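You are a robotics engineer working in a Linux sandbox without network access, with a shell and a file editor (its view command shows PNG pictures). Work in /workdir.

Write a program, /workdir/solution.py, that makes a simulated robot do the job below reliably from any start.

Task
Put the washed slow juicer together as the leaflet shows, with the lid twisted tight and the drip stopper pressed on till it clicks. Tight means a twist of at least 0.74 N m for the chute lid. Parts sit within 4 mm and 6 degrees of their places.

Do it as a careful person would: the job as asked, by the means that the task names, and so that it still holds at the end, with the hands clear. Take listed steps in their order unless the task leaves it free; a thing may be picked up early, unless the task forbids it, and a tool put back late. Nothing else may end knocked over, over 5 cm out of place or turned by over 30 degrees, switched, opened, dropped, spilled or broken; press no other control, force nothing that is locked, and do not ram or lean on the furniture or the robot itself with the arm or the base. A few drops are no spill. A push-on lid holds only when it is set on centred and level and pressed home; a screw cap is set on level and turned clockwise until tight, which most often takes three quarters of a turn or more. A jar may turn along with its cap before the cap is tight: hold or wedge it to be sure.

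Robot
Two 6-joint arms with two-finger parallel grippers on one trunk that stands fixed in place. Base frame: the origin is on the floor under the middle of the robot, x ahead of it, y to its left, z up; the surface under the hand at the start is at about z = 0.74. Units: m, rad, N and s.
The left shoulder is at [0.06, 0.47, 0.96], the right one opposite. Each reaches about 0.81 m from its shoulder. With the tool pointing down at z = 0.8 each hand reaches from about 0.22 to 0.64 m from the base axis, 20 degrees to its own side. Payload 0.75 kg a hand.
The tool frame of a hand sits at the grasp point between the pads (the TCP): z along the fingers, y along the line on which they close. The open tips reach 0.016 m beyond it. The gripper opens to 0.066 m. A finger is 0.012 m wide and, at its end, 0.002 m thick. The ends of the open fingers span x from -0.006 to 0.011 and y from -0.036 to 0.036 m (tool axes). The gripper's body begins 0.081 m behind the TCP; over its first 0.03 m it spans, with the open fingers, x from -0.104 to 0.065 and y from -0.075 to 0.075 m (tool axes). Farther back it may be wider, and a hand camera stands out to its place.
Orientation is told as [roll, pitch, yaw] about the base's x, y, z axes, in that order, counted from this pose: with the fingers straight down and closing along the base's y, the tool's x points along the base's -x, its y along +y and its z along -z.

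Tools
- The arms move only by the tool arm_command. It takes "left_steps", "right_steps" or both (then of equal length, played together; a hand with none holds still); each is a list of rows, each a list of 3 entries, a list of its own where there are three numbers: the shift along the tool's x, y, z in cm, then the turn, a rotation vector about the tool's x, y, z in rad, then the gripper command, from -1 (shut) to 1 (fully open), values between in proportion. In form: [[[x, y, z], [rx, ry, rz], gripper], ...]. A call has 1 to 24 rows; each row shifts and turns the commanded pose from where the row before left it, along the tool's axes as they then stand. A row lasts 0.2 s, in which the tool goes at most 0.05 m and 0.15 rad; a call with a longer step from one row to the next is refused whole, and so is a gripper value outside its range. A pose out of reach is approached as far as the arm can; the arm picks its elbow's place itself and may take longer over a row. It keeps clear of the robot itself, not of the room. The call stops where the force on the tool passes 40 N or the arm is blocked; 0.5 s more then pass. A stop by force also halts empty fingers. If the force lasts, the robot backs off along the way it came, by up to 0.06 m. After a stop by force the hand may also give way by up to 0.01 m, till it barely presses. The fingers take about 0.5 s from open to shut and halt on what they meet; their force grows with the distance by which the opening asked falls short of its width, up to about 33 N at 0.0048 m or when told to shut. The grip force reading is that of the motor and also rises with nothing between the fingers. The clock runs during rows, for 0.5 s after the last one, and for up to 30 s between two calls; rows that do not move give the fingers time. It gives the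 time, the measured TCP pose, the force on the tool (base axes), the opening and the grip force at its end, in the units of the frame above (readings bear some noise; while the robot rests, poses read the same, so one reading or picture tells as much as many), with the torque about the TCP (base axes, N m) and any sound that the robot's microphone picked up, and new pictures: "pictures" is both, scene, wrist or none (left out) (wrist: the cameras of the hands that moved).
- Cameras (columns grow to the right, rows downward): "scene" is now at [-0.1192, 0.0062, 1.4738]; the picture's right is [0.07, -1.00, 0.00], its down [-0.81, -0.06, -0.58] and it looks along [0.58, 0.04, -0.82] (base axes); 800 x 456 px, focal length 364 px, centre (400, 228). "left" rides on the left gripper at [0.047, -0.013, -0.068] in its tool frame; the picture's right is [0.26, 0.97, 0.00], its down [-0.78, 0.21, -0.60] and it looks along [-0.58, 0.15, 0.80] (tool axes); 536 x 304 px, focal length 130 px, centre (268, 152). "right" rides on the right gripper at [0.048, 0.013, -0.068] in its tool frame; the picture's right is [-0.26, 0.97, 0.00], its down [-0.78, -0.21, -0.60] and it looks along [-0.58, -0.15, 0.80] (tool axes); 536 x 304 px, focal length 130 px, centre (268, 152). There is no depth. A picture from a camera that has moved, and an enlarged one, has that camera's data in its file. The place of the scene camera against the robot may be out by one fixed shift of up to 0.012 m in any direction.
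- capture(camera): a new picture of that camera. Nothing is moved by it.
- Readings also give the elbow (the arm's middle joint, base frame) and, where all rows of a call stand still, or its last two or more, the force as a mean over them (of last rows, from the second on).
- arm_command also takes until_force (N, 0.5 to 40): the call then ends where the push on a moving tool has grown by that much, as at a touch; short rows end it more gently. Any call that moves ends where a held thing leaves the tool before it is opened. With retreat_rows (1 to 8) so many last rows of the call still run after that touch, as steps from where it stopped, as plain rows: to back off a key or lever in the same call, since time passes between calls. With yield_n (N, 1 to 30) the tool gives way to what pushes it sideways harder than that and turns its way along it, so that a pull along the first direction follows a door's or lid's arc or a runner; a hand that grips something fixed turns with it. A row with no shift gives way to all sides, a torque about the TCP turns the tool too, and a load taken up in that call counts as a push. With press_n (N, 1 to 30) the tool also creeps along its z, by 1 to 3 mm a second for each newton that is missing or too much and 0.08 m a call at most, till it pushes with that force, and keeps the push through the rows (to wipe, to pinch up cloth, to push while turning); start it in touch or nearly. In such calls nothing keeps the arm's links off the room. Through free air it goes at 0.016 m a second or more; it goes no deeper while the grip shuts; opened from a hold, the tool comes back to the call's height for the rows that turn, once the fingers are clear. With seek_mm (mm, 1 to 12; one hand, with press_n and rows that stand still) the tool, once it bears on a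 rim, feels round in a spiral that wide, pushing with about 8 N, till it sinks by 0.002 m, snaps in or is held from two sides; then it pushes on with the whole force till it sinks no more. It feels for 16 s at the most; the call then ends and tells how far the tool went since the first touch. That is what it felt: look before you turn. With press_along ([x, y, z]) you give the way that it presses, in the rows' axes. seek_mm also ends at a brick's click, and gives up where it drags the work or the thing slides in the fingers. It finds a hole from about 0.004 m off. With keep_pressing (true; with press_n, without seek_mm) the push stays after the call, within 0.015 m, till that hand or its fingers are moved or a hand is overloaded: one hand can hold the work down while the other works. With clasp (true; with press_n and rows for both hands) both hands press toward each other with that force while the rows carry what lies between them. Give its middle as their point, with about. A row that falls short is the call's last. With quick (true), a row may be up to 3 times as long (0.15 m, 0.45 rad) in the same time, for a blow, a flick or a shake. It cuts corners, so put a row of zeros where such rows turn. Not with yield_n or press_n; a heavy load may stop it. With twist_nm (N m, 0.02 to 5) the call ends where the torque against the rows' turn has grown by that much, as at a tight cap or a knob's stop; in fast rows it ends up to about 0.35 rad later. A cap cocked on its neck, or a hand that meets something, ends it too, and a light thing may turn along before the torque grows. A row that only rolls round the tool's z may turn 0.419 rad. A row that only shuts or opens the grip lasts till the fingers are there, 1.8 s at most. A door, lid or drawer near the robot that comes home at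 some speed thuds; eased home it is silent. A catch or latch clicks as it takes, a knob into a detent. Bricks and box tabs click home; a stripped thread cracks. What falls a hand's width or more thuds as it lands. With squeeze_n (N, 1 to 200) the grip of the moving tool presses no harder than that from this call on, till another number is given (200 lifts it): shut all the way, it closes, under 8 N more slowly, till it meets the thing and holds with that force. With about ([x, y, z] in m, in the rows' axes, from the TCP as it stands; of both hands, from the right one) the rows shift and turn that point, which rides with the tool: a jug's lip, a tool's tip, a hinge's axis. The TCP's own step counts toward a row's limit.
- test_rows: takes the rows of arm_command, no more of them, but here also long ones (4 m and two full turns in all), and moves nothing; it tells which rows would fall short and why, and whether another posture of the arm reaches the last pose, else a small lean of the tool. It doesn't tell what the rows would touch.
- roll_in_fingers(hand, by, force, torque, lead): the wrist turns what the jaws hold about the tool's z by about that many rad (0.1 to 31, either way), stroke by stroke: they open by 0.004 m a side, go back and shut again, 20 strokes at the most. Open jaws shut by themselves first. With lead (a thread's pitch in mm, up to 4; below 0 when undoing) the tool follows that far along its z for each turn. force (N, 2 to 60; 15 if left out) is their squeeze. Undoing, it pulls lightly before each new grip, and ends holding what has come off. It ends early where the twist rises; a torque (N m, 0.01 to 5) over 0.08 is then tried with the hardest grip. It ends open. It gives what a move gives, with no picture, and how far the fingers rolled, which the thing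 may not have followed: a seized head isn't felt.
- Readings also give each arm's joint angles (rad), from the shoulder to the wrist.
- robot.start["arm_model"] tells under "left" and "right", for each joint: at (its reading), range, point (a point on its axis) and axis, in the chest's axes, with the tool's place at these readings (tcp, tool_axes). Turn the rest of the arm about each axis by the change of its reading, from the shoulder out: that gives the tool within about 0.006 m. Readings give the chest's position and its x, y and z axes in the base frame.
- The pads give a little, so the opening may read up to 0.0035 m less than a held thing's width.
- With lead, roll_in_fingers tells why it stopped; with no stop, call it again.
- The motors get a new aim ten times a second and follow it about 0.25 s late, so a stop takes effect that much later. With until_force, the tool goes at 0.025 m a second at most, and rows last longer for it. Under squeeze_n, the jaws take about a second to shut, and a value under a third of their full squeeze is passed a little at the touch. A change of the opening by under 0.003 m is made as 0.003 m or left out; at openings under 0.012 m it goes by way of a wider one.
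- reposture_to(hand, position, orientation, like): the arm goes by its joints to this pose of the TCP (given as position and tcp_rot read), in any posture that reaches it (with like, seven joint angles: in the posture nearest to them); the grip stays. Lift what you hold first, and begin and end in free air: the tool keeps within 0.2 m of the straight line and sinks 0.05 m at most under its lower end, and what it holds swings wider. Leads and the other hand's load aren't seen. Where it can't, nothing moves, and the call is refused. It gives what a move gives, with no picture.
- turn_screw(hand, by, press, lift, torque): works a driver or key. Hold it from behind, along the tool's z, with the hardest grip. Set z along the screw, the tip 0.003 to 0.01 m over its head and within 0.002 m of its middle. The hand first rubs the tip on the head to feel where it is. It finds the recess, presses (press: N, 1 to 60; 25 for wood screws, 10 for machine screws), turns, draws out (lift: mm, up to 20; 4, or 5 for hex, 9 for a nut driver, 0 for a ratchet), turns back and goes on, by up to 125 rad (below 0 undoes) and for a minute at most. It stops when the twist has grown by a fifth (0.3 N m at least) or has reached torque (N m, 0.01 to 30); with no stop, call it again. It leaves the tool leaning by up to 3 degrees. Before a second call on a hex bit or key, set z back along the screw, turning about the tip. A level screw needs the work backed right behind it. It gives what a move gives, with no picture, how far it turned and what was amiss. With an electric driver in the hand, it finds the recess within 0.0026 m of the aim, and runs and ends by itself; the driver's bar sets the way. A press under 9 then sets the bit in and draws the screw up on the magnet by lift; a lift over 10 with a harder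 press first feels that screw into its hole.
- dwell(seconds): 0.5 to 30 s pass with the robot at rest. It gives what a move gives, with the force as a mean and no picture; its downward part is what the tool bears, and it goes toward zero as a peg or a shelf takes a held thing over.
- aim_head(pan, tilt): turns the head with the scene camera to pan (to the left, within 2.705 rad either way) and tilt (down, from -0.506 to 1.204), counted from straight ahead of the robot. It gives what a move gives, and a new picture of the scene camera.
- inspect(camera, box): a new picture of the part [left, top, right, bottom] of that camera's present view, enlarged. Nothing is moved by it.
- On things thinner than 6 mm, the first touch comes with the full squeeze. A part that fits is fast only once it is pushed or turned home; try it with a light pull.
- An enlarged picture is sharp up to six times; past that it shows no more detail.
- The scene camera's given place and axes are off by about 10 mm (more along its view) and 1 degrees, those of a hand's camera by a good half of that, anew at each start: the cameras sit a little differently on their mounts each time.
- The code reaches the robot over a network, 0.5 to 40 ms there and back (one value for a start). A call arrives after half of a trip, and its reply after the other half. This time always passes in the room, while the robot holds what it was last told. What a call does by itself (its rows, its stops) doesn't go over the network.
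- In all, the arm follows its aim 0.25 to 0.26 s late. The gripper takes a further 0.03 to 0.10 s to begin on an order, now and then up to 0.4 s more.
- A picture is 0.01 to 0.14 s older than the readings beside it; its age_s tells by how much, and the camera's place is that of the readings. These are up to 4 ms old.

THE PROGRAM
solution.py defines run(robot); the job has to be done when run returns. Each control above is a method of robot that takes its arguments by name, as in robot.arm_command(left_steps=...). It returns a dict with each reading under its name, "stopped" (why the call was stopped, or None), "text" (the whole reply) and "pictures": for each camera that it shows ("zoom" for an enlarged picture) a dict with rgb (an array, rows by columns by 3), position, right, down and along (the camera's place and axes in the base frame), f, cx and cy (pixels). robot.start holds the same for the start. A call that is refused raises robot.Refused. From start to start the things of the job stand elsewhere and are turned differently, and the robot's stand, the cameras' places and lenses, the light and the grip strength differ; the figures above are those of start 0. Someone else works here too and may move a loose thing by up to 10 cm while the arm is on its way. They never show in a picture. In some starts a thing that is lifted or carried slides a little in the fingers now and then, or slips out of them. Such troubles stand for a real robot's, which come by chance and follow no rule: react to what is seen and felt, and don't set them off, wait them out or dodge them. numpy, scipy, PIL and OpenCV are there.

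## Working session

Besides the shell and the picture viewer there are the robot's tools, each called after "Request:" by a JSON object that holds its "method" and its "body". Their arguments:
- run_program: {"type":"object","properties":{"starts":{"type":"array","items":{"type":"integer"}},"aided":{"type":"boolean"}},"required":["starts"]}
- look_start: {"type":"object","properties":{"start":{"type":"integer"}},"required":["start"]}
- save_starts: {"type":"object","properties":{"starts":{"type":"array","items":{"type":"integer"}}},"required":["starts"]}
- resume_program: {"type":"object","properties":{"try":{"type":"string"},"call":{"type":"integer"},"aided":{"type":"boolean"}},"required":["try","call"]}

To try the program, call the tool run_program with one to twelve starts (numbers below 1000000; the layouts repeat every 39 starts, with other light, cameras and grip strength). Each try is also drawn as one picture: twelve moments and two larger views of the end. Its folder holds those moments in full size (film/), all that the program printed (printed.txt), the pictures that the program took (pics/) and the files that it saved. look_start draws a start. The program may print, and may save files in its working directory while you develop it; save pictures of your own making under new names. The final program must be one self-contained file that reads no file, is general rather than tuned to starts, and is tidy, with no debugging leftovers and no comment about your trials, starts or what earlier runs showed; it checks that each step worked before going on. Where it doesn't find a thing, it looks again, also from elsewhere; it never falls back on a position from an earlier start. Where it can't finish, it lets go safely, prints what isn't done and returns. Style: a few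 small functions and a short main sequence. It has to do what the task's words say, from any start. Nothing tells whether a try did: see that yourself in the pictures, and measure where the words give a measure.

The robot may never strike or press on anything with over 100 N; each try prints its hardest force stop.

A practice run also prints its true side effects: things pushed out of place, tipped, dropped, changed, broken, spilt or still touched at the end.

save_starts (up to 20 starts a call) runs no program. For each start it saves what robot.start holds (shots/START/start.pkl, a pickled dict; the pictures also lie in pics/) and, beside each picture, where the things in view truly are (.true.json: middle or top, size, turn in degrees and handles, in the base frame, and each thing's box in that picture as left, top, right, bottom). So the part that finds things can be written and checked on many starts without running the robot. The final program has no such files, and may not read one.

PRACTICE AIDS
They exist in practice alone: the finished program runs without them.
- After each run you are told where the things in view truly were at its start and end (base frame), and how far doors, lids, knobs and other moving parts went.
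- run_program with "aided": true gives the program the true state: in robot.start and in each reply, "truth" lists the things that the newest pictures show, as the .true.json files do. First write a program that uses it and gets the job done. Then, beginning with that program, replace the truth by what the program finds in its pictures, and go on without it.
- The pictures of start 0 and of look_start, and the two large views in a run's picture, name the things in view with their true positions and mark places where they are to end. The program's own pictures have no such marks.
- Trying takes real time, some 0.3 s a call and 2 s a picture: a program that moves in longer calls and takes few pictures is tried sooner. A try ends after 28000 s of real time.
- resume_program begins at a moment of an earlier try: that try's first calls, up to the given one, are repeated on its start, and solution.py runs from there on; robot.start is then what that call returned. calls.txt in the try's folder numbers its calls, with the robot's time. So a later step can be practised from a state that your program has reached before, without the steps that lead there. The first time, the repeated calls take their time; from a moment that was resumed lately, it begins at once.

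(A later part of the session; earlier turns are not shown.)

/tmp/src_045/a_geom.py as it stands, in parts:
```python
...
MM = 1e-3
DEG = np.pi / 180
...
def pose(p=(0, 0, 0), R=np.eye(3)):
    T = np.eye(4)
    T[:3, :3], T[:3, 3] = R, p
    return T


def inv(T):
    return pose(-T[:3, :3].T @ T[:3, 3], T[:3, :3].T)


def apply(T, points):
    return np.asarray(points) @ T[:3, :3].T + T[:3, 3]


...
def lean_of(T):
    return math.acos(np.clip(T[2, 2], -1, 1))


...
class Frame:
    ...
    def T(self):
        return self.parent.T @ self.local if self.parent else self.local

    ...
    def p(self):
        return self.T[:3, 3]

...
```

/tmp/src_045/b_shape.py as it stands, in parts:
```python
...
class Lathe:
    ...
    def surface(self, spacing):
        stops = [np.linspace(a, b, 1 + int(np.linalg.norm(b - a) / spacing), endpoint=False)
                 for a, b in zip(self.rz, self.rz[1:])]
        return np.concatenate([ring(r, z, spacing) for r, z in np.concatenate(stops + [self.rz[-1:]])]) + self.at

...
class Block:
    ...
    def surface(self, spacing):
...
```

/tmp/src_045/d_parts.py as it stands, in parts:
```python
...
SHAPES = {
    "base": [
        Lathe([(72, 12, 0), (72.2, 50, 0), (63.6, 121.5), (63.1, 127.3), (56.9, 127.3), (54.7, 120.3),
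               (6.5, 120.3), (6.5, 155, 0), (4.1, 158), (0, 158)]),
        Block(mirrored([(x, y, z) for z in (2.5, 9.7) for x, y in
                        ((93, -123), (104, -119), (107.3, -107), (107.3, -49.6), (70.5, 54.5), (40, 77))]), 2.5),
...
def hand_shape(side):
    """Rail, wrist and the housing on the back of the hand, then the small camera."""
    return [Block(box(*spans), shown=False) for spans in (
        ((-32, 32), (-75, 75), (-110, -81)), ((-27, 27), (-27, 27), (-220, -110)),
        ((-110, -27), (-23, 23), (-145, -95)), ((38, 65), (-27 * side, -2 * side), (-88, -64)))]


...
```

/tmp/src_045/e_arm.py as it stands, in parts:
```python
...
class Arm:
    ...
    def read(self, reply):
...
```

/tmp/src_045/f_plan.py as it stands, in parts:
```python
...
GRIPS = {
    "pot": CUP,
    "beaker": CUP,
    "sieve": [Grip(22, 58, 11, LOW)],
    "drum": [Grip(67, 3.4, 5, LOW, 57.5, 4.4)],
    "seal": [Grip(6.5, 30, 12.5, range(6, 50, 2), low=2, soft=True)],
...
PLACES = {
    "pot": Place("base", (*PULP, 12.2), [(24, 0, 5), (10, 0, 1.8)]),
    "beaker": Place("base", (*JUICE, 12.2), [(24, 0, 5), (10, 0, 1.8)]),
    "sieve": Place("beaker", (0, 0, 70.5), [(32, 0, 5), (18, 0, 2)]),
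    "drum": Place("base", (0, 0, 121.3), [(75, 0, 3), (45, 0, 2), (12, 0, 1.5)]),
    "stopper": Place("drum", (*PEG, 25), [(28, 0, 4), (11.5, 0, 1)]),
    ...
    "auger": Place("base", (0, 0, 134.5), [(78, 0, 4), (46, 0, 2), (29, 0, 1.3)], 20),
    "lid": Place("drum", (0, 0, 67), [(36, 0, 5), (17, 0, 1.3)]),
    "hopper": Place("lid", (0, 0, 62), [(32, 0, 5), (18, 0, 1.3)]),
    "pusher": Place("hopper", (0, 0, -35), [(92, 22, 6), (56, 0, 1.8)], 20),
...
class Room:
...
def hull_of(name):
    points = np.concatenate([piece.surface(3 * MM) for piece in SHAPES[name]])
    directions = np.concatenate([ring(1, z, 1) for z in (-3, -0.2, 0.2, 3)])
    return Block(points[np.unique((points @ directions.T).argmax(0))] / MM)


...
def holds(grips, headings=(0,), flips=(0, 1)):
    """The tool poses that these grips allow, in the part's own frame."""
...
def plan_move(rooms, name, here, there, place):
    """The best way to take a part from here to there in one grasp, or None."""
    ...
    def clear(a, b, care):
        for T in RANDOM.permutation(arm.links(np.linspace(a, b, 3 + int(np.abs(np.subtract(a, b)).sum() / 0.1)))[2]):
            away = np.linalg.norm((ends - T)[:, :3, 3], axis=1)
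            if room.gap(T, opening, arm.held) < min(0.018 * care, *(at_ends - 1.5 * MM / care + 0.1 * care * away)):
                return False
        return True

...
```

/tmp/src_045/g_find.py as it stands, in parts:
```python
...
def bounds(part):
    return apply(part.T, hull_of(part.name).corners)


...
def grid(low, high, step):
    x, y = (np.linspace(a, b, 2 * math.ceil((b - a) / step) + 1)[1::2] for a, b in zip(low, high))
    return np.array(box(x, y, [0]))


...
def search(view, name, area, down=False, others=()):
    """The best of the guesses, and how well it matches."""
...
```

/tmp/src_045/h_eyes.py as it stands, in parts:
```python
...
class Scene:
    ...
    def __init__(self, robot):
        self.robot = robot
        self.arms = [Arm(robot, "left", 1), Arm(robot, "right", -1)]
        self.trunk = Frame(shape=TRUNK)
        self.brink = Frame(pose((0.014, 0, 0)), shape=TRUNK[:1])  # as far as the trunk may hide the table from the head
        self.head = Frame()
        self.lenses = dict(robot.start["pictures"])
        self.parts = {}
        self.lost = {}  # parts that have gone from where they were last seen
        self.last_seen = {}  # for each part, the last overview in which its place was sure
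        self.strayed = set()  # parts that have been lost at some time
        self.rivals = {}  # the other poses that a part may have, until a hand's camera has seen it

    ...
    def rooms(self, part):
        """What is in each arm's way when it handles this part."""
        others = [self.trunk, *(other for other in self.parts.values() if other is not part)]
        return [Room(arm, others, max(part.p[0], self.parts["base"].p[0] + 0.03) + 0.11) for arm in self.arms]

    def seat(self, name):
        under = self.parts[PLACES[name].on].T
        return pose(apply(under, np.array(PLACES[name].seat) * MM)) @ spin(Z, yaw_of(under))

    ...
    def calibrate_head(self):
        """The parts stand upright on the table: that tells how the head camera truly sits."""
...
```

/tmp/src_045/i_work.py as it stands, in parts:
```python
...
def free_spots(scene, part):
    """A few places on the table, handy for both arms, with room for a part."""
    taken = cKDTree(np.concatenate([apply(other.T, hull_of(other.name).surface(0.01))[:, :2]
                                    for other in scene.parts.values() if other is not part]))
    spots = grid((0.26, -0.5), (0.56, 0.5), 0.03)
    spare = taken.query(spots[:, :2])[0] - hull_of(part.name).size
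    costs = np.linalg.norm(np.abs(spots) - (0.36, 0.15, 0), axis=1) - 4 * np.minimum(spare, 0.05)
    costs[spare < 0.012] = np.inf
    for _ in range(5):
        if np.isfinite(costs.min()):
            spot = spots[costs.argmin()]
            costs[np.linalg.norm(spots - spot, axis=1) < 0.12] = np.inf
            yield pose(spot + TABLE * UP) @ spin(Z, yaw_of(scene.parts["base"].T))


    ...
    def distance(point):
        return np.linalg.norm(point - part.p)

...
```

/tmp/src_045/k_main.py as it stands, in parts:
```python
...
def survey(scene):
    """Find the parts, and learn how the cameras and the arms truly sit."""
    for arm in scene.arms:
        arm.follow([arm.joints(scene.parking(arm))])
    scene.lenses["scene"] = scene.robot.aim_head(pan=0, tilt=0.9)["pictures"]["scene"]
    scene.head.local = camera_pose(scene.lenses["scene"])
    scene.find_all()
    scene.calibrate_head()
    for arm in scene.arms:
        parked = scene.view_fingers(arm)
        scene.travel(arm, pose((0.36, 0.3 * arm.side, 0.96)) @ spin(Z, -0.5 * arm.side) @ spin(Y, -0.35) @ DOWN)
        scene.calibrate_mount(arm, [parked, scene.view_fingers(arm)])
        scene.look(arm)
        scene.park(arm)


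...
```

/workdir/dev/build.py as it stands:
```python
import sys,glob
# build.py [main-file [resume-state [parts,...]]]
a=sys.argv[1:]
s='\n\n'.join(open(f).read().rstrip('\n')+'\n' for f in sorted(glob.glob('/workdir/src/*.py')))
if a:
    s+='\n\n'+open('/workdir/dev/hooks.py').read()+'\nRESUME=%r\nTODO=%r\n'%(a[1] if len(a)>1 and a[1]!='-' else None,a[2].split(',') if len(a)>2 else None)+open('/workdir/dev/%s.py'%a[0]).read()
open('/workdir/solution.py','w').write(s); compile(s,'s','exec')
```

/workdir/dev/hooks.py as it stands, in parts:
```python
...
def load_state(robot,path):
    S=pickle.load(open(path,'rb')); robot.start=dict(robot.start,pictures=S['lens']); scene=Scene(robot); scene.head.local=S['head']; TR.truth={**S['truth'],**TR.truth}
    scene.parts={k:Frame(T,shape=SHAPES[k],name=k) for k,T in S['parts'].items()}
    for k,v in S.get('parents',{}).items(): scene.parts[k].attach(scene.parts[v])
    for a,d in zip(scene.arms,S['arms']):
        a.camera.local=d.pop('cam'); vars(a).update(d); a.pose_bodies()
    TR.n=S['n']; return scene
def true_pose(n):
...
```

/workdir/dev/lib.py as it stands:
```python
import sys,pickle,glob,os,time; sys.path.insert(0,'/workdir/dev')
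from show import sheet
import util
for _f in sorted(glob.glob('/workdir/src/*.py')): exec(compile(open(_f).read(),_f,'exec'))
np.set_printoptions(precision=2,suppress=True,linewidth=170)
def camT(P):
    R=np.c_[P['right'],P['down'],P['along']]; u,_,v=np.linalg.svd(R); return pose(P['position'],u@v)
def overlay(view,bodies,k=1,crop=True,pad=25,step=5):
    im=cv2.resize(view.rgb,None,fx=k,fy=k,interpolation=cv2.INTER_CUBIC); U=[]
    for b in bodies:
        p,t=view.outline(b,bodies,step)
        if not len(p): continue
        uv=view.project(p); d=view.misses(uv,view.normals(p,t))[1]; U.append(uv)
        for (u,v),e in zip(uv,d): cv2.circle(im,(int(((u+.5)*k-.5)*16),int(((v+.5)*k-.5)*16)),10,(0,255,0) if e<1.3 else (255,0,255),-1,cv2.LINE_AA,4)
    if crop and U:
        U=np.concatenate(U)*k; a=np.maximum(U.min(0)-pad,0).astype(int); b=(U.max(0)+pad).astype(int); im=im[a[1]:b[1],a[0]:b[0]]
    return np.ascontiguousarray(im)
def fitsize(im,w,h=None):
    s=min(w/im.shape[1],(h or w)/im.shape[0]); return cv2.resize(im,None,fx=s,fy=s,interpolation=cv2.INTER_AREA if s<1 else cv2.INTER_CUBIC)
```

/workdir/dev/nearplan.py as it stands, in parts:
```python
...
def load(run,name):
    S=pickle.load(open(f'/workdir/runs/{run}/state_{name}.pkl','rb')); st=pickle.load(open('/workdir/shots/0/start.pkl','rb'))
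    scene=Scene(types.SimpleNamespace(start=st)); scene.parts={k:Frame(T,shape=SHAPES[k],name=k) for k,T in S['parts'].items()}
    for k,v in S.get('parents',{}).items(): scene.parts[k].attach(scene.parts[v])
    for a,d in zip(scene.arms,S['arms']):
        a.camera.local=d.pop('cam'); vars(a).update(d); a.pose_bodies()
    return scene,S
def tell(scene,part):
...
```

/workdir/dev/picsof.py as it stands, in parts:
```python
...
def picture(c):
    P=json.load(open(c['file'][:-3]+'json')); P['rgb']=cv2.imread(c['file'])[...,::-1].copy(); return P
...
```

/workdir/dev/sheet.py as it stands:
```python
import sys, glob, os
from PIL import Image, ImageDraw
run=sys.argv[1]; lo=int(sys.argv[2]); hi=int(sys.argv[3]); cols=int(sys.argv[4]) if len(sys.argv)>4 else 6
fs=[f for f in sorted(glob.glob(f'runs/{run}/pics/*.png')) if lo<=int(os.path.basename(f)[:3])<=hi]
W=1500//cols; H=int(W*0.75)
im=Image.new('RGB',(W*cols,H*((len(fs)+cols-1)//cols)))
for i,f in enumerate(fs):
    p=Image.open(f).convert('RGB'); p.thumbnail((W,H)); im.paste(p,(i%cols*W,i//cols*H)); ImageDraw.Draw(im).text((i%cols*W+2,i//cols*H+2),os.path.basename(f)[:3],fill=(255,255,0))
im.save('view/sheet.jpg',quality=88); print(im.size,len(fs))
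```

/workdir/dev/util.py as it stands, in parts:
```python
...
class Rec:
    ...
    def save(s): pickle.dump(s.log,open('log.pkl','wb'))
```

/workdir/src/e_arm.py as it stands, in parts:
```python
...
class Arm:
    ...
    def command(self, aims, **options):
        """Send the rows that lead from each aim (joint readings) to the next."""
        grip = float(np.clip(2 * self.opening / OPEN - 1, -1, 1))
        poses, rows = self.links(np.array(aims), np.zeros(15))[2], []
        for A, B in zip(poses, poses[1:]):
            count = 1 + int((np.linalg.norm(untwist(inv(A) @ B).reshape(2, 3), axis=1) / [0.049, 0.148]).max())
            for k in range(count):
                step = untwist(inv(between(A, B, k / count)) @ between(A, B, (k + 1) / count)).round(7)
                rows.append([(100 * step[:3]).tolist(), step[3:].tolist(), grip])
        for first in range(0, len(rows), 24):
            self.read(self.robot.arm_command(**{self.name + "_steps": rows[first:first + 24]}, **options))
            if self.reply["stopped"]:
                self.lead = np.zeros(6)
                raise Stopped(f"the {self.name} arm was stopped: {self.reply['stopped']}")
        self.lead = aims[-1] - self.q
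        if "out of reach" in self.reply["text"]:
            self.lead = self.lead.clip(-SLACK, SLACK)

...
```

```bash
cd /workdir; export OMP_NUM_THREADS=1 OPENBLAS_NUM_THREADS=1; python3 - <<'E'
import glob,re,collections
for f in sorted(glob.glob('/workdir/runs/0[234]*/log.txt')):
    L=open(f).read().split('\n'); n=collections.Counter(); last=None
    for l in L:
        m=re.search(r'- line_up (\w+) \(([\d., ]+)\)',l)
        if m: n[m.group(1),m.group(2)]+=1; last=m.group(1),m.group(2)
        if ('- set_down' in l or 'TROUBLE in set_down' in l) and last:
            if n[last]>1: print(f.split('/')[3],last[0],n[last],end='; ')
            n.clear(); last=None
E
echo; cat > dev/edge.py <<'E'
from picsof import *
for run in sorted(glob.glob('/workdir/runs/04[15]_start*')):
    st=run.split('start')[1]
    fs=sorted(glob.glob(run+'/pics/*_zoom.png'))[:2]; out=[]
    for f,u in zip(fs,(560,240)):
        P=picture(dict(file=f)); T=camT(P); im=cv2.GaussianBlur(P['rgb'].astype(np.float32),(0,0),2)
        col=np.median(im[:,u-10:u+10],1); wood=(col[:,0]>1.45*col[:,2])&(col[:,0]>100); v=np.nonzero(wood)[0].max()
        d=T[:3,:3]@[(u-P['cx'])/P['f'],(v-P['cy'])/P['f'],1]; out.append((T[:3,3]+d*(.74-T[2,3])/d[2])[:2])
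    print(st,np.round(np.ravel(out),3))
E
cd dev; python3 edge.py; python3 - <<'E'
import json,glob
for n in range(39):
    fs=[f for k in (n,n+39,n+78,n+117) for f in glob.glob(f'/workdir/shots/{k}/pics/000_scene.true.json')]
    if not fs: continue
    th=json.load(open(fs[0]))['things']; th=[t for t in th if any(w in t['name'] for w in('juice','pulp','froth','shaft','wiper','strainer','fruit','drip','chute'))]
    t=min(th,key=lambda t:t['centre'][0]-min(t['size'][:2])/2); print(n,'%.3f %s y%.2f'%(t['centre'][0]-min(t['size'][:2])/2,t['name'][-6:],t['centre'][1]),end=' | ')
E
```

```text
020_start1 cage 2; 020_start2 hopper 4; 020_start4 hopper 2; 022_start56 sieve 5; 022_start56 sieve 5; 022_start56 sieve 5; 022_start57 pot 2; 025_start50 basket 2; 025_start50 hopper 2; 025_start95 seal 5; 025_start95 seal 2; 027_start87 auger 2; 028_start127 auger 3; 028_start128 drum 2; 028_start134 auger 3; 034_start122 lid 2; 034_start126 auger 2; 034_start131 hopper 2; 034_start133 beaker 2; 034_start133 lid 2; 044_start61 stopper 5; 044_start61 stopper 3; 
20 [ 0.21  0.34  0.22 -0.34]
21 [ 0.23  0.33  0.22 -0.33]
22 [ 0.29  0.27  0.29 -0.27]
23 [ 0.27  0.29  0.29 -0.3 ]
24 [ 0.23  0.29  0.23 -0.29]
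25 [ 0.27  0.35  0.27 -0.35]
26 [ 0.23  0.26  0.22 -0.26]
27 [ 0.2   0.28  0.21 -0.28]
28 [ 0.24  0.3   0.23 -0.3 ]
29 [ 0.22  0.27  0.22 -0.27]
156 [ 0.23  0.33  0.23 -0.33]
30 [ 0.28  0.32  0.28 -0.32]
31 [ 0.18  0.32  0.19 -0.32]
32 [ 0.26  0.28  0.26 -0.28]
33 [ 0.29  0.28  0.29 -0.27]
34 [ 0.23  0.28  0.22 -0.28]
35 [ 0.22  0.33  0.21 -0.33]
36 [ 0.23  0.26  0.22 -0.26]
37 [ 0.21  0.32  0.2  -0.32]
38 [ 0.29  0.33  0.29 -0.33]
0 0.221 topper y0.10 | 1 0.213 lp pot y-0.42 | 2 0.258 pusher y-0.37 | 3 0.215 topper y0.32 | 4 0.317 lp pot y-0.37 | 5 0.208  sieve y0.07 | 6 0.218 basket y0.32 | 7 0.205 lp pot y-0.34 | 8 0.192 pusher y-0.22 | 9 0.264 topper y0.32 | 10 0.236  sieve y-0.33 | 11 0.190 t seal y0.23 | 12 0.209  sieve y-0.27 | 13 0.213 t seal y0.32 | 14 0.209 pusher y-0.32 | 15 0.195 pusher y-0.33 | 16 0.314 lp pot y-0.37 | 17 0.243 pusher y-0.45 | 18 0.276  sieve y-0.27 | 19 0.315  sieve y-0.37 | 25 0.315  sieve y-0.08 | 29 0.223  sieve y-0.09 | 30 0.292 lp pot y-0.06 | 32 0.298  sieve y0.07 | 33 0.328 hopper y-0.33 | 37 0.255 pusher y-0.38 | 
```

```bash
cd /workdir; export OMP_NUM_THREADS=1 OPENBLAS_NUM_THREADS=1; python3 - <<'E'
def sub(f,a,b):
    s=open(f).read(); assert a in s,(f,a); open(f,'w').write(s.replace(a,b))
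sub('src/f_plan.py','[(32, 0, 5), (18, 0, 2)]),','[(32, 0, 5), (18, 0, 2)], leeway=(4.5, 7, 7)),')
sub('src/f_plan.py','[(36, 0, 5), (17, 0, 1.3)]),','[(36, 0, 5), (17, 0, 1.3)], leeway=(4.5, 7, 4)),')
sub('src/f_plan.py','[(32, 0, 5), (18, 0, 1.3)]),','[(32, 0, 5), (18, 0, 1.3)], leeway=(4.5, 7, 7)),')
sub('src/i_work.py','''    """A few places on the table, handy for both arms, with room for a part."""''','''    """A few places on the table, handy for both arms, with room for a part and well away from the near edge."""''')
sub('src/i_work.py','''    spare = taken.query(spots[:, :2])[0] - hull_of(part.name).size
''','''    spare = np.minimum(taken.query(spots[:, :2])[0], spots[:, 0] - scene.front + 0.02) - hull_of(part.name).size
''')
sub('src/h_eyes.py','''        self.parts = {}
''','''        self.parts = {}
        self.front = None  # the table comes at least this near to the robot, as a part stood there
''')
sub('src/k_main.py','''    scene.calibrate_head()
''','''    scene.calibrate_head()
    scene.front = min(bounds(part)[:, 0].min() for part in scene.parts.values())
''')
sub('dev/nearplan.py',"    return scene,S","    scene.front=min(bounds(p)[:,0].min() for p in scene.parts.values()); return scene,S")
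sub('dev/hooks.py',"    TR.n=S['n']; return scene","    scene.front=.3; TR.n=S['n']; return scene")
E
python3 dev/build.py main_log; (python3 dev/fake.py 30 4 19 > /tmp/f1.txt 2>&1 &); (python3 dev/fake.py 33 16 25 > /tmp/f2.txt 2>&1 &) ; cd dev; python3 - <<'E'
from lib import *
for name in GRIPS:
    pts=np.concatenate([p.surface(2*MM) for p in SHAPES[name]]); out={}
    for h in holds(GRIPS[name]):
        x=apply(inv(h.pose),pts); g=[min(hand_shape(s)[k].distance(x).min() for s in(1,-1))*1e3 for k in range(4)]
        if min(g)<8: out[(h.grip.height,round(180-lean_of(h.pose)/DEG),int(h.pose[2,0]>0))]=(int(np.argmin(g)),round(min(g),1))
    print(name,out)
E
sleep 120; cat /tmp/f1.txt /tmp/f2.txt
```

```text
pot {}
beaker {}
sieve {}
drum {}
seal {}
stopper {}
cage {}
basket {}
auger {}
lid {}
hopper {}
pusher {}
The juicer is put together.
30 time 365 calls 482 [] none [] worst (11.9, 'hopper')
The juicer is put together.
4 time 370 calls 480 [] none [] worst (11.1, 'cage')
The juicer is put together.
19 time 388 calls 483 [] none [] worst (12.2, 'cage')
The juicer is put together.
33 time 384 calls 487 [] none [] worst (10.8, 'cage')
The juicer is put together.
16 time 384 calls 481 [] none [] worst (12.2, 'cage')
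The juicer is put together.
25 time 380 calls 481 [] none [] worst (11.3, 'cage')
```

```bash
cd /workdir/dev; export OMP_NUM_THREADS=1 OPENBLAS_NUM_THREADS=1; python3 - <<'E'
from nearplan import *
for run in('044_start61','044_start62','044_start64','044_start59'):
    front=load(run,'pot')[0].front
    for name in('pot','drum','stopper','cage','auger','lid'):
        if not os.path.exists(f'/workdir/runs/{run}/state_{name}.pkl'): continue
        scene,S=load(run,name); scene.front=front
        if name not in scene.parts: continue
        part=scene.parts[name]; spots=list(free_spots(scene,part)); rooms=scene.rooms(part)
        ok=[bool(plan_move(rooms,name,s,scene.seat(name),PLACES[name])) for s in spots[:2]]
        print(run,'%.3f'%front,name,[tuple(np.round(s[:2,3],2).tolist()) for s in spots],ok,flush=True)
E
```

```text
044_start61 0.293 pot [(0.38, -0.28), (0.38, -0.01), (0.36, 0.22), (0.49, -0.22), (0.38, 0.49)] [True, True]
044_start61 0.293 drum [(0.41, -0.25)] [True]
044_start61 0.293 stopper [(0.36, -0.16), (0.36, 0.22), (0.36, 0.07), (0.46, 0.16), (0.38, -0.04)] [True, True]
044_start62 0.300 pot [(0.38, -0.19), (0.38, 0.22), (0.41, -0.31), (0.41, 0.01), (0.52, -0.37)] [True, False]
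044_start62 0.300 drum [(0.46, 0.19), (0.44, -0.28), (0.55, 0.28)] [False, True]
044_start64 0.308 pot [(0.38, 0.19), (0.38, -0.22), (0.46, -0.31), (0.36, 0.01), (0.41, -0.43)] [True, True]
044_start64 0.308 drum [(0.55, 0.31)] [True]
044_start59 0.244 pot [(0.33, 0.13), (0.44, -0.31), (0.55, -0.37), (0.3, 0.46)] [True, True]
044_start59 0.244 drum [] []
044_start59 0.244 stopper [(0.36, -0.16), (0.33, 0.13), (0.41, 0.25), (0.3, -0.04), (0.41, -0.28)] [True, True]
044_start59 0.244 cage [(0.36, -0.13), (0.33, 0.22), (0.44, 0.28), (0.44, -0.31), (0.3, 0.1)] [True, True]
```

```bash
cd /workdir; export OMP_NUM_THREADS=1 OPENBLAS_NUM_THREADS=1; python3 - <<'E'
def sub(f,a,b):
    s=open(f).read(); assert a in s,(f,a); open(f,'w').write(s.replace(a,b))
sub('src/i_work.py','''    spots = grid((0.26, -0.5), (0.56, 0.5), 0.03)
    spare = np.minimum(taken.query(spots[:, :2])[0], spots[:, 0] - scene.front + 0.02) - hull_of(part.name).size
''','''    spots, size = grid((0.26, -0.5), (0.56, 0.5), 0.03), hull_of(part.name).size
    spare = np.minimum(taken.query(spots[:, :2])[0] - size, spots[:, 0] - scene.front - size / 2)
''')
E
cd dev; python3 - <<'E'
from nearplan import *
print({n:round(hull_of(n).size,3) for n in SHAPES})
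for r in range(59,69):
    run='044_start%d'%r; front=load(run,'pot')[0].front
    for name in('drum',):
        if not os.path.exists(f'/workdir/runs/{run}/state_{name}.pkl'): continue
        scene,S=load(run,name); scene.front=front
        if name not in scene.parts: continue
        part=scene.parts[name]; spots=list(free_spots(scene,part))
        print(run,'%.3f'%front,name,part.p[:2],[tuple(np.round(s[:2,3],2).tolist()) for s in spots],flush=True)
E
```

```text
{'base': np.float64(0.169), 'drum': np.float64(0.11), 'pot': np.float64(0.051), 'beaker': np.float64(0.051), 'sieve': np.float64(0.032), 'seal': np.float64(0.016), 'stopper': np.float64(0.014), 'cage': np.float64(0.063), 'basket': np.float64(0.059), 'auger': np.float64(0.048), 'lid': np.float64(0.075), 'hopper': np.float64(0.057), 'pusher': np.float64(0.048)}
044_start59 0.244 drum [0.47 0.28] []
044_start60 0.233 drum [0.52 0.17] [(0.52, 0.16), (0.33, 0.4)]
044_start61 0.293 drum [0.6  0.19] [(0.38, -0.25)]
044_start62 0.300 drum [0.57 0.2 ] [(0.38, -0.22), (0.46, 0.19), (0.46, -0.31), (0.55, 0.28)]
044_start63 0.268 drum [0.58 0.25] [(0.46, -0.28)]
044_start64 0.308 drum [0.62 0.3 ] [(0.38, -0.13), (0.55, 0.31), (0.41, -0.49)]
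044_start65 0.251 drum [0.55 0.26] [(0.55, 0.31), (0.33, -0.31)]
044_start66 0.209 drum [0.51 0.16] [(0.49, 0.13), (0.36, 0.49), (0.44, -0.49)]
044_start67 0.236 drum [0.6  0.27] [(0.49, -0.22), (0.55, 0.31)]
044_start68 0.213 drum [0.51 0.22] [(0.38, 0.25), (0.52, 0.22), (0.55, -0.49)]
```

```bash
cd /workdir; export OMP_NUM_THREADS=1 OPENBLAS_NUM_THREADS=1; python3 dev/build.py main_log; python3 dev/fake.py 33; python3 dev/build.py; awk 'length>120' solution.py | head; diff /tmp/final_045.py solution.py; cp solution.py dev/final_046.py
```

```text
The juicer is put together.
33 time 384 calls 487 [] none [] worst (10.8, 'cage')
773c773
<     "sieve": Place("beaker", (0, 0, 70.5), [(32, 0, 5), (18, 0, 2)]),
---
>     "sieve": Place("beaker", (0, 0, 70.5), [(32, 0, 5), (18, 0, 2)], leeway=(4.5, 7, 7)),
780,781c780,781
<     "lid": Place("drum", (0, 0, 67), [(36, 0, 5), (17, 0, 1.3)]),
<     "hopper": Place("lid", (0, 0, 62), [(32, 0, 5), (18, 0, 1.3)]),
---
>     "lid": Place("drum", (0, 0, 67), [(36, 0, 5), (17, 0, 1.3)], leeway=(4.5, 7, 4)),
>     "hopper": Place("lid", (0, 0, 62), [(32, 0, 5), (18, 0, 1.3)], leeway=(4.5, 7, 7)),
1170a1171
>         self.front = None  # the table comes at least this near to the robot, as a part stood there
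1534c1535
<     """A few places on the table, handy for both arms, with room for a part."""
---
>     """A few places on the table, handy for both arms, with room for a part and well away from the near edge."""
1537,1538c1538,1539
<     spots = grid((0.26, -0.5), (0.56, 0.5), 0.03)
<     spare = taken.query(spots[:, :2])[0] - hull_of(part.name).size
---
>     spots, size = grid((0.26, -0.5), (0.56, 0.5), 0.03), hull_of(part.name).size
>     spare = np.minimum(taken.query(spots[:, :2])[0] - size, spots[:, 0] - scene.front - size / 2)
1709a1711
>     scene.front = min(bounds(part)[:, 0].min() for part in scene.parts.values())
```

Request:
{"method": "run_program", "body": {"starts": [69,157,159,160,162,165,167,170,172,175], "aided": false}}

```text
start 69: the program ran to its end; ended at 838 s after 626 calls; force stops 0; side effects: none; picture: runs/047_start69/film.png
truly, at the start (base frame, m): juicer motor base middle [0.512, 0.121, 0.831], turned -78.0 degrees; juice beaker middle [0.458, -0.062, 0.782], turned -96.0 degrees; pulp pot middle [0.321, -0.063, 0.782], turned -106.0 degrees; froth sieve middle [0.321, 0.126, 0.753], turned -136.0 degrees; juicer drum middle [0.58, 0.348, 0.78], turned -90.0 degrees; shaft seal middle [0.401, 0.309, 0.745], turned -156.0 degrees; wiper cage middle [0.562, 0.511, 0.773], turned 9.0 degrees; strainer basket middle [0.364, 0.554, 0.774], turned 166.0 degrees; juicer auger middle [0.46, -0.196, 0.778], turned -8.0 degrees; fruit hopper middle [0.565, -0.338, 0.763], turned 85.0 degrees; fruit pusher middle [0.361, -0.2, 0.786], turned -2.0 degrees; drip stopper middle [0.418, 0.362, 0.749], turned -75.0 degrees; chute lid middle [0.611, -0.094, 0.777], turned -6.0 degrees
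truly, at the end (base frame, m): juicer motor base middle [0.512, 0.121, 0.831], turned -78.0 degrees; juice beaker middle [0.437, 0.176, 0.794], turned -78.0 degrees; pulp pot middle [0.466, 0.039, 0.794], turned -28.0 degrees; froth sieve middle [0.436, 0.176, 0.836], turned -130.0 degrees; juicer drum middle [0.527, 0.124, 0.9], turned -79.0 degrees; shaft seal middle [0.536, 0.127, 0.871], turned -32.0 degrees; wiper cage middle [0.537, 0.128, 0.899], turned -27.0 degrees; strainer basket middle [0.537, 0.128, 0.9], turned 63.0 degrees; juicer auger middle [0.536, 0.127, 0.914], turned -40.0 degrees; fruit hopper middle [0.535, 0.126, 1.014], turned 52.0 degrees; fruit pusher middle [0.535, 0.125, 1.002], turned -8.0 degrees; drip stopper middle [0.452, 0.172, 0.895], turned -134.0 degrees; chute lid middle [0.536, 0.127, 0.965], turned -96.0 degrees
The juicer is put together.

start 157: the program ran to its end; ended at 851 s after 625 calls; force stops 0; side effects: none; picture: runs/047_start157/film.png
truly, at the start (base frame, m): juicer motor base middle [0.482, -0.029, 0.831], turned -91.0 degrees; juice beaker middle [0.273, -0.187, 0.782], turned -79.0 degrees; pulp pot middle [0.242, -0.422, 0.782], turned -19.0 degrees; froth sieve middle [0.38, -0.241, 0.753], turned -28.0 degrees; juicer drum middle [0.495, 0.232, 0.78], turned -87.0 degrees; shaft seal middle [0.292, 0.245, 0.745], turned -19.0 degrees; wiper cage middle [0.495, 0.437, 0.773], turned 143.0 degrees; strainer basket middle [0.312, 0.344, 0.774], turned 179.0 degrees; juicer auger middle [0.547, -0.489, 0.778], turned -145.0 degrees; fruit hopper middle [0.384, -0.526, 0.763], turned -167.0 degrees; fruit pusher middle [0.269, -0.339, 0.786], turned 10.0 degrees; drip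 stopper middle [0.275, 0.143, 0.749], turned -127.0 degrees; chute lid middle [0.662, -0.238, 0.777], turned -78.0 degrees
truly, at the end (base frame, m): juicer motor base middle [0.482, -0.029, 0.831], turned -91.0 degrees; juice beaker middle [0.421, 0.042, 0.794], turned -14.0 degrees; pulp pot middle [0.418, -0.098, 0.794], turned 167.0 degrees; froth sieve middle [0.422, 0.042, 0.836], turned 14.0 degrees; juicer drum middle [0.496, -0.03, 0.9], turned -91.0 degrees; shaft seal middle [0.506, -0.029, 0.871], turned 180.0 degrees; wiper cage middle [0.507, -0.029, 0.899], turned -19.0 degrees; strainer basket middle [0.507, -0.03, 0.9], turned -105.0 degrees; juicer auger middle [0.507, -0.029, 0.914], turned -64.0 degrees; fruit hopper middle [0.505, -0.029, 1.014], turned -23.0 degrees; fruit pusher middle [0.505, -0.029, 1.002], turned 116.0 degrees; drip stopper middle [0.433, 0.032, 0.895], turned -59.0 degrees; chute lid middle [0.506, -0.029, 0.965], turned -151.0 degrees
The juicer is put together.

start 159: the program ran to its end; ended at 624 s after 392 calls; force stops 0; side effects: none; picture: runs/047_start159/film.png
truly, at the start (base frame, m): juicer motor base middle [0.467, 0.038, 0.831], turned -94.0 degrees; juice beaker middle [0.658, -0.284, 0.782], turned -21.0 degrees; pulp pot middle [0.358, -0.167, 0.782], turned 154.0 degrees; froth sieve middle [0.269, -0.01, 0.753], turned 176.0 degrees; juicer drum middle [0.457, 0.302, 0.78], turned -88.0 degrees; shaft seal middle [0.293, 0.335, 0.745], turned 17.0 degrees; wiper cage middle [0.454, 0.467, 0.773], turned -78.0 degrees; strainer basket middle [0.281, 0.492, 0.774], turned 142.0 degrees; juicer auger middle [0.495, -0.305, 0.778], turned -90.0 degrees; fruit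 hopper middle [0.377, -0.332, 0.763], turned 17.0 degrees; fruit pusher middle [0.246, -0.325, 0.786], turned -42.0 degrees; drip stopper middle [0.226, 0.319, 0.749], turned -163.0 degrees; chute lid middle [0.49, -0.16, 0.777], turned -90.0 degrees
truly, at the end (base frame, m): juicer motor base middle [0.467, 0.038, 0.831], turned -94.0 degrees; juice beaker middle [0.408, 0.112, 0.794], turned 18.0 degrees; pulp pot middle [0.4, -0.028, 0.795], turned 155.0 degrees; froth sieve middle [0.408, 0.112, 0.836], turned -170.0 degrees; juicer drum middle [0.481, 0.036, 0.9], turned -93.0 degrees; shaft seal middle [0.491, 0.037, 0.871], turned 151.0 degrees; wiper cage middle [0.491, 0.037, 0.899], turned -75.0 degrees; strainer basket middle [0.492, 0.036, 0.903], turned 40.0 degrees; juicer auger middle [0.495, -0.305, 0.778], turned -90.0 degrees; fruit hopper middle [0.377, -0.332, 0.763], turned 17.0 degrees; fruit pusher middle [0.246, -0.325, 0.786], turned -42.0 degrees; drip stopper middle [0.42, 0.101, 0.895], turned -35.0 degrees; chute lid middle [0.49, -0.16, 0.777], turned -90.0 degrees
Stopped: no grasp takes the basket to its place. Not done: basket, auger, lid, hopper, pusher.

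start 160: the program ran to its end; ended at 854 s after 629 calls; force stops 0; side effects: none; picture: runs/047_start160/film.png
truly, at the start (base frame, m): juicer motor base middle [0.554, 0.061, 0.831], turned -88.0 degrees; juice beaker middle [0.429, -0.133, 0.782], turned -97.0 degrees; pulp pot middle [0.346, -0.368, 0.782], turned 139.0 degrees; froth sieve middle [0.378, 0.156, 0.753], turned 85.0 degrees; juicer drum middle [0.616, 0.315, 0.78], turned -88.0 degrees; shaft seal middle [0.375, 0.235, 0.745], turned 119.0 degrees; wiper cage middle [0.55, 0.51, 0.773], turned -87.0 degrees; strainer basket middle [0.393, 0.343, 0.774], turned 80.0 degrees; juicer auger middle [0.736, -0.261, 0.778], turned -142.0 degrees; fruit hopper middle [0.522, -0.357, 0.763], turned -68.0 degrees; fruit pusher middle [0.409, -0.219, 0.786], turned -36.0 degrees; drip stopper middle [0.419, 0.439, 0.749], turned -126.0 degrees; chute lid middle [0.581, -0.161, 0.777], turned -98.0 degrees
truly, at the end (base frame, m): juicer motor base middle [0.554, 0.061, 0.831], turned -88.0 degrees; juice beaker middle [0.49, 0.129, 0.794], turned -53.0 degrees; pulp pot middle [0.493, -0.01, 0.794], turned -142.0 degrees; froth sieve middle [0.489, 0.13, 0.836], turned 94.0 degrees; juicer drum middle [0.568, 0.061, 0.9], turned -88.0 degrees; shaft seal middle [0.578, 0.062, 0.871], turned 13.0 degrees; wiper cage middle [0.578, 0.062, 0.899], turned 173.0 degrees; strainer basket middle [0.577, 0.062, 0.9], turned 147.0 degrees; fruit hopper middle [0.578, 0.062, 1.014], turned -116.0 degrees; fruit pusher middle [0.577, 0.061, 1.002], turned 52.0 degrees; drip stopper middle [0.502, 0.12, 0.895], turned -96.0 degrees; chute lid middle [0.578, 0.063, 0.965],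 turned 131.0 degrees
The juicer is put together.

start 162: the program ran to its end; ended at 845 s after 610 calls; force stops 0; side effects: none; picture: runs/047_start162/film.png
truly, at the start (base frame, m): juicer motor base middle [0.493, -0.04, 0.831], turned -90.0 degrees; juice beaker middle [0.301, -0.123, 0.782], turned -64.0 degrees; pulp pot middle [0.557, -0.406, 0.782], turned -178.0 degrees; froth sieve middle [0.278, -0.256, 0.753], turned -156.0 degrees; juicer drum middle [0.483, 0.169, 0.78], turned -92.0 degrees; shaft seal middle [0.317, 0.15, 0.745], turned -6.0 degrees; wiper cage middle [0.495, 0.414, 0.773], turned -1.0 degrees; strainer basket middle [0.267, 0.322, 0.774], turned -172.0 degrees; juicer auger middle [0.528, -0.502, 0.778], turned 100.0 degrees; fruit hopper middle [0.293, -0.434, 0.763], turned -87.0 degrees; fruit pusher middle [0.375, -0.303, 0.786], turned -16.0 degrees; drip stopper middle [0.263, 0.134, 0.749], turned -25.0 degrees; chute lid middle [0.511, -0.25, 0.777], turned -92.0 degrees
truly, at the end (base frame, m): juicer motor base middle [0.493, -0.04, 0.831], turned -90.0 degrees; juice beaker middle [0.43, 0.028, 0.794], turned -45.0 degrees; pulp pot middle [0.431, -0.112, 0.794], turned -172.0 degrees; froth sieve middle [0.43, 0.029, 0.836], turned -102.0 degrees; juicer drum middle [0.508, -0.041, 0.9], turned -91.0 degrees; shaft seal middle [0.518, -0.04, 0.871], turned 3.0 degrees; wiper cage middle [0.517, -0.039, 0.899], turned 45.0 degrees; strainer basket middle [0.518, -0.039, 0.9], turned -58.0 degrees; juicer auger middle [0.518, -0.04, 0.914], turned 110.0 degrees; fruit hopper middle [0.518, -0.038, 1.014], turned -163.0 degrees; fruit pusher middle [0.519, -0.038, 1.002], turned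 -86.0 degrees; drip stopper middle [0.445, 0.021, 0.895], turned 40.0 degrees; chute lid middle [0.518, -0.039, 0.965], turned 159.0 degrees
The juicer is put together.

start 165: the program ran to its end; ended at 796 s after 576 calls; force stops 0; side effects: none; picture: runs/047_start165/film.png
truly, at the start (base frame, m): juicer motor base middle [0.507, 0.006, 0.831], turned -95.0 degrees; juice beaker middle [0.411, -0.159, 0.782], turned -92.0 degrees; pulp pot middle [0.353, -0.33, 0.782], turned -73.0 degrees; froth sieve middle [0.309, -0.132, 0.753], turned -130.0 degrees; juicer drum middle [0.455, 0.236, 0.78], turned -82.0 degrees; shaft seal middle [0.308, 0.125, 0.745], turned -105.0 degrees; wiper cage middle [0.578, 0.507, 0.773], turned 56.0 degrees; strainer basket middle [0.378, 0.483, 0.774], turned -7.0 degrees; juicer auger middle [0.635, -0.416, 0.778], turned -80.0 degrees; fruit hopper middle [0.503, -0.504, 0.763], turned -51.0 degrees; fruit pusher middle [0.376, -0.232, 0.786], turned -1.0 degrees; drip stopper middle [0.275, 0.323, 0.749], turned 0.0 degrees; chute lid middle [0.576, -0.252, 0.777], turned 157.0 degrees
truly, at the end (base frame, m): juicer motor base middle [0.507, 0.006, 0.831], turned -95.0 degrees; juice beaker middle [0.448, 0.08, 0.794], turned -54.0 degrees; pulp pot middle [0.439, -0.058, 0.794], turned -76.0 degrees; froth sieve middle [0.449, 0.079, 0.836], turned -97.0 degrees; juicer drum middle [0.52, 0.004, 0.9], turned -94.0 degrees; shaft seal middle [0.531, 0.004, 0.871], turned 137.0 degrees; strainer basket middle [0.529, 0.005, 0.9], turned 161.0 degrees; juicer auger middle [0.531, 0.005, 0.914], turned -66.0 degrees; fruit hopper middle [0.53, 0.005, 1.014], turned -94.0 degrees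; fruit pusher middle [0.53, 0.004, 1.002], turned -85.0 degrees; drip stopper middle [0.461, 0.069, 0.895], turned 87.0 degrees; chute lid middle [0.53, 0.005, 0.965], turned 58.0 degrees
The juicer is put together.

start 167: the program ran to its end; ended at 962 s after 671 calls; force stops 0; side effects: none; picture: runs/047_start167/film.png
truly, at the start (base frame, m): juicer motor base middle [0.503, -0.003, 0.831], turned -89.0 degrees; juice beaker middle [0.4, -0.237, 0.782], turned 94.0 degrees; pulp pot middle [0.313, -0.315, 0.782], turned -65.0 degrees; froth sieve middle [0.283, -0.063, 0.753], turned -66.0 degrees; juicer drum middle [0.481, 0.234, 0.78], turned 95.0 degrees; shaft seal middle [0.205, 0.231, 0.745], turned 170.0 degrees; wiper cage middle [0.442, 0.435, 0.773], turned 29.0 degrees; strainer basket middle [0.298, 0.175, 0.774], turned 6.0 degrees; juicer auger middle [0.663, -0.417, 0.778], turned -177.0 degrees; fruit hopper middle [0.396, -0.517, 0.763], turned -178.0 degrees; fruit pusher middle [0.279, -0.425, 0.786], turned 86.0 degrees; drip stopper middle [0.208, 0.144, 0.749], turned -129.0 degrees; chute lid middle [0.573, -0.248, 0.777], turned 102.0 degrees; leaflet middle [0.741, 0.212, 0.873], turned -86.0 degrees
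truly, at the end (base frame, m): juicer motor base middle [0.503, -0.003, 0.831], turned -89.0 degrees; juice beaker middle [0.439, 0.066, 0.794], turned 138.0 degrees; pulp pot middle [0.441, -0.074, 0.794], turned -34.0 degrees; froth sieve middle [0.441, 0.065, 0.836], turned -46.0 degrees; juicer drum middle [0.517, -0.003, 0.9], turned -90.0 degrees; shaft seal middle [0.527, -0.002, 0.871], turned -105.0 degrees; wiper cage middle [0.527, -0.003, 0.899], turned -157.0 degrees; strainer basket middle [0.527, -0.003, 0.9], turned -48.0 degrees; fruit hopper middle [0.528, -0.001, 1.014], turned -17.0 degrees; fruit pusher middle [0.529, -0.001, 1.002], turned -148.0 degrees; drip stopper middle [0.453, 0.058, 0.895], turned 10.0 degrees; chute lid middle [0.527, -0.002, 0.965], turned 67.0 degrees
The juicer is put together.

start 170: the program ran to its end; ended at 865 s after 639 calls; force stops 0; side effects: none; picture: runs/047_start170/film.png
truly, at the start (base frame, m): juicer motor base middle [0.471, -0.014, 0.831], turned -98.0 degrees; juice beaker middle [0.414, -0.23, 0.782], turned -104.0 degrees; pulp pot middle [0.403, -0.343, 0.782], turned -155.0 degrees; froth sieve middle [0.304, -0.225, 0.753], turned -113.0 degrees; juicer drum middle [0.55, 0.231, 0.78], turned -88.0 degrees; shaft seal middle [0.276, -0.11, 0.745], turned 179.0 degrees; wiper cage middle [0.474, 0.419, 0.773], turned 101.0 degrees; strainer basket middle [0.312, 0.42, 0.774], turned -74.0 degrees; juicer auger middle [0.64, -0.4, 0.778], turned 121.0 degrees; fruit hopper middle [0.421, -0.516, 0.763], turned 49.0 degrees; fruit pusher middle [0.233, -0.319, 0.786], turned -152.0 degrees; drip stopper middle [0.249, -0.027, 0.749], turned 145.0 degrees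; chute lid middle [0.565, -0.233, 0.777], turned -85.0 degrees
truly, at the end (base frame, m): juicer motor base middle [0.471, -0.014, 0.831], turned -98.0 degrees; juice beaker middle [0.419, 0.065, 0.794], turned -166.0 degrees; pulp pot middle [0.4, -0.074, 0.794], turned -133.0 degrees; froth sieve middle [0.42, 0.067, 0.836], turned 161.0 degrees; juicer drum middle [0.484, -0.018, 0.9], turned -97.0 degrees; shaft seal middle [0.494, -0.018, 0.871], turned -29.0 degrees; wiper cage middle [0.495, -0.018, 0.899], turned -11.0 degrees; strainer basket middle [0.493, -0.018, 0.9], turned -27.0 degrees; fruit hopper middle [0.495, -0.017, 1.014], turned 27.0 degrees; fruit pusher middle [0.495, -0.016, 1.002], turned 122.0 degrees; drip stopper middle [0.428, 0.051, 0.895], turned -119.0 degrees; chute lid middle [0.494, -0.018, 0.965], turned -178.0 degrees
The juicer is put together.

start 172: the program ran to its end; ended at 1002 s after 764 calls; force stops 0; side effects: none; picture: runs/047_start172/film.png
truly, at the start (base frame, m): juicer motor base middle [0.571, 0.019, 0.831], turned -85.0 degrees; juice beaker middle [0.434, -0.261, 0.782], turned -104.0 degrees; pulp pot middle [0.343, -0.37, 0.782], turned 83.0 degrees; froth sieve middle [0.385, -0.175, 0.753], turned -102.0 degrees; juicer drum middle [0.597, 0.271, 0.78], turned -73.0 degrees; shaft seal middle [0.398, -0.047, 0.745], turned 179.0 degrees; wiper cage middle [0.555, 0.481, 0.773], turned -105.0 degrees; strainer basket middle [0.404, 0.421, 0.774], turned 164.0 degrees; juicer auger middle [0.609, -0.454, 0.778], turned -50.0 degrees; fruit hopper middle [0.479, -0.405, 0.763], turned -91.0 degrees; fruit pusher middle [0.338, -0.288, 0.786], turned 116.0 degrees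; drip stopper middle [0.397, 0.091, 0.749], turned 59.0 degrees; chute lid middle [0.614, -0.252, 0.777], turned -112.0 degrees
truly, at the end (base frame, m): juicer motor base middle [0.571, 0.019, 0.831], turned -85.0 degrees; juice beaker middle [0.503, 0.083, 0.794], turned 151.0 degrees; pulp pot middle [0.516, -0.055, 0.794], turned 68.0 degrees; froth sieve middle [0.503, 0.084, 0.836], turned -20.0 degrees; juicer drum middle [0.586, 0.02, 0.9], turned -86.0 degrees; shaft seal middle [0.596, 0.022, 0.871], turned 173.0 degrees; wiper cage middle [0.596, 0.022, 0.899], turned 135.0 degrees; strainer basket middle [0.597, 0.023, 0.9], turned -85.0 degrees; juicer auger middle [0.596, 0.022, 0.914], turned -10.0 degrees; fruit hopper middle [0.597, 0.022, 1.014], turned 36.0 degrees; fruit pusher middle [0.597, 0.022, 1.002], turned -125.0 degrees; drip stopper middle [0.518, 0.076, 0.895], turned 70.0 degrees; chute lid middle [0.596, 0.022, 0.965], turned 143.0 degrees
The juicer is put together.

start 175: the program ran to its end; ended at 924 s after 698 calls; force stops 0; side effects: none; picture: runs/047_start175/film.png
truly, at the start (base frame, m): juicer motor base middle [0.563, 0.016, 0.831], turned -85.0 degrees; juice beaker middle [0.502, -0.198, 0.782], turned -110.0 degrees; pulp pot middle [0.385, -0.17, 0.782], turned 142.0 degrees; froth sieve middle [0.344, -0.367, 0.753], turned 52.0 degrees; juicer drum middle [0.595, 0.251, 0.78], turned -94.0 degrees; shaft seal middle [0.364, 0.209, 0.745], turned 91.0 degrees; wiper cage middle [0.531, 0.45, 0.773], turned 121.0 degrees; strainer basket middle [0.373, 0.438, 0.774], turned 131.0 degrees; juicer auger middle [0.646, -0.372, 0.778], turned -133.0 degrees; fruit hopper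 middle [0.487, -0.402, 0.763], turned 97.0 degrees; fruit pusher middle [0.402, -0.26, 0.786], turned -66.0 degrees; drip stopper middle [0.4, 0.092, 0.749], turned -129.0 degrees; chute lid middle [0.698, -0.219, 0.777], turned -71.0 degrees
truly, at the end (base frame, m): juicer motor base middle [0.563, 0.016, 0.831], turned -85.0 degrees; juice beaker middle [0.493, 0.079, 0.794], turned 166.0 degrees; pulp pot middle [0.507, -0.06, 0.794], turned 165.0 degrees; froth sieve middle [0.495, 0.079, 0.836], turned 2.0 degrees; juicer drum middle [0.577, 0.017, 0.9], turned -86.0 degrees; shaft seal middle [0.587, 0.019, 0.871], turned -125.0 degrees; wiper cage middle [0.587, 0.019, 0.899], turned -15.0 degrees; strainer basket middle [0.587, 0.02, 0.9], turned -119.0 degrees; fruit hopper middle [0.588, 0.02, 1.014], turned -138.0 degrees; fruit pusher middle [0.588, 0.02, 1.002], turned -163.0 degrees; drip stopper middle [0.509, 0.073, 0.895], turned -118.0 degrees; chute lid middle [0.587, 0.019, 0.965], turned -163.0 degrees
The juicer is put together.
```

```bash
cd /workdir
python3 - <<'E'
from PIL import Image, ImageDraw
import glob,json,numpy as np
ids=[69,157,160,162,165,167,170,172,175]
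im=Image.new('RGB',(1500,1200))
for i,n in enumerate(ids):
    g=Image.open(sorted(glob.glob(f'runs/047_start{n}/film/*.png'))[-1]).convert('RGB')
    w,h=g.size; g=g.crop((w*.28,h*.15,w*.72,h*.75)).resize((500,390),Image.LANCZOS); im.paste(g,(i%3*500,i//3*400)); ImageDraw.Draw(im).text((i%3*500+3,i//3*400+3),str(n),fill=(255,255,0))
im.save('view/ends.jpg',quality=90)
E
ls runs/047_start159/pics/*.png | tail -40 | xargs -n1 basename | tr '\n' ' '; tail -62 runs/047_start159/calls.txt | tr '\n' ';' | sed 's/arm_command/A/g; s/inspect/I/g'; python3 dev/sheet.py 047_start159 385 440 6
```

```text
369_zoom.png 370_zoom.png 373_zoom.png 374_zoom.png 376_zoom.png 377_zoom.png 378_zoom.png 379_zoom.png 380_zoom.png 381_zoom.png 384_zoom.png 385_zoom.png 386_zoom.png 387_zoom.png 392_zoom.png 393_zoom.png 395_zoom.png 396_zoom.png 400_zoom.png 401_zoom.png 403_zoom.png 404_zoom.png 407_zoom.png 408_zoom.png 412_zoom.png 413_zoom.png 416_zoom.png 417_zoom.png 419_zoom.png 420_zoom.png 421_zoom.png 422_zoom.png 424_zoom.png 425_zoom.png 426_zoom.png 428_zoom.png 429_zoom.png 430_zoom.png 432_zoom.png 433_zoom.png 331 438.6 s I;332 443.2 s A;333 443.2 s I;334 443.4 s I;335 447.6 s A;336 449.1 s A;337 449.1 s I;338 449.3 s I;339 456.2 s A;340 456.2 s I;341 456.2 s I;342 458.9 s I;343 459.7 s I;344 459.8 s I;345 462.4 s I;346 476.1 s A;347 476.1 s I;348 476.3 s I;349 477.2 s I;350 477.4 s I;351 479.8 s A;352 480.6 s A;353 481.7 s A;354 483.0 s A;355 483.0 s I;356 483.2 s I;357 489.0 s A;358 489.0 s I;359 489.2 s I;360 493.4 s A;361 494.1 s A;362 494.9 s A;363 494.9 s I;364 495.1 s I;365 500.0 s A;366 500.0 s I;367 500.2 s I;368 505.1 s A;369 505.1 s I;370 505.4 s I;371 509.4 s A;372 510.1 s A;373 510.8 s A;374 510.9 s I;375 511.1 s I;376 515.6 s A;377 517.1 s A;378 517.2 s I;379 517.3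 s I;380 525.7 s A;381 525.7 s I;382 525.8 s I;383 528.0 s I;384 558.1 s I;385 558.1 s I;386 560.3 s I;387 590.3 s I;388 590.3 s I;389 592.1 s I;390 622.1 s I;391 622.1 s I;392 624.1 s I;(1500, 935) 29
```

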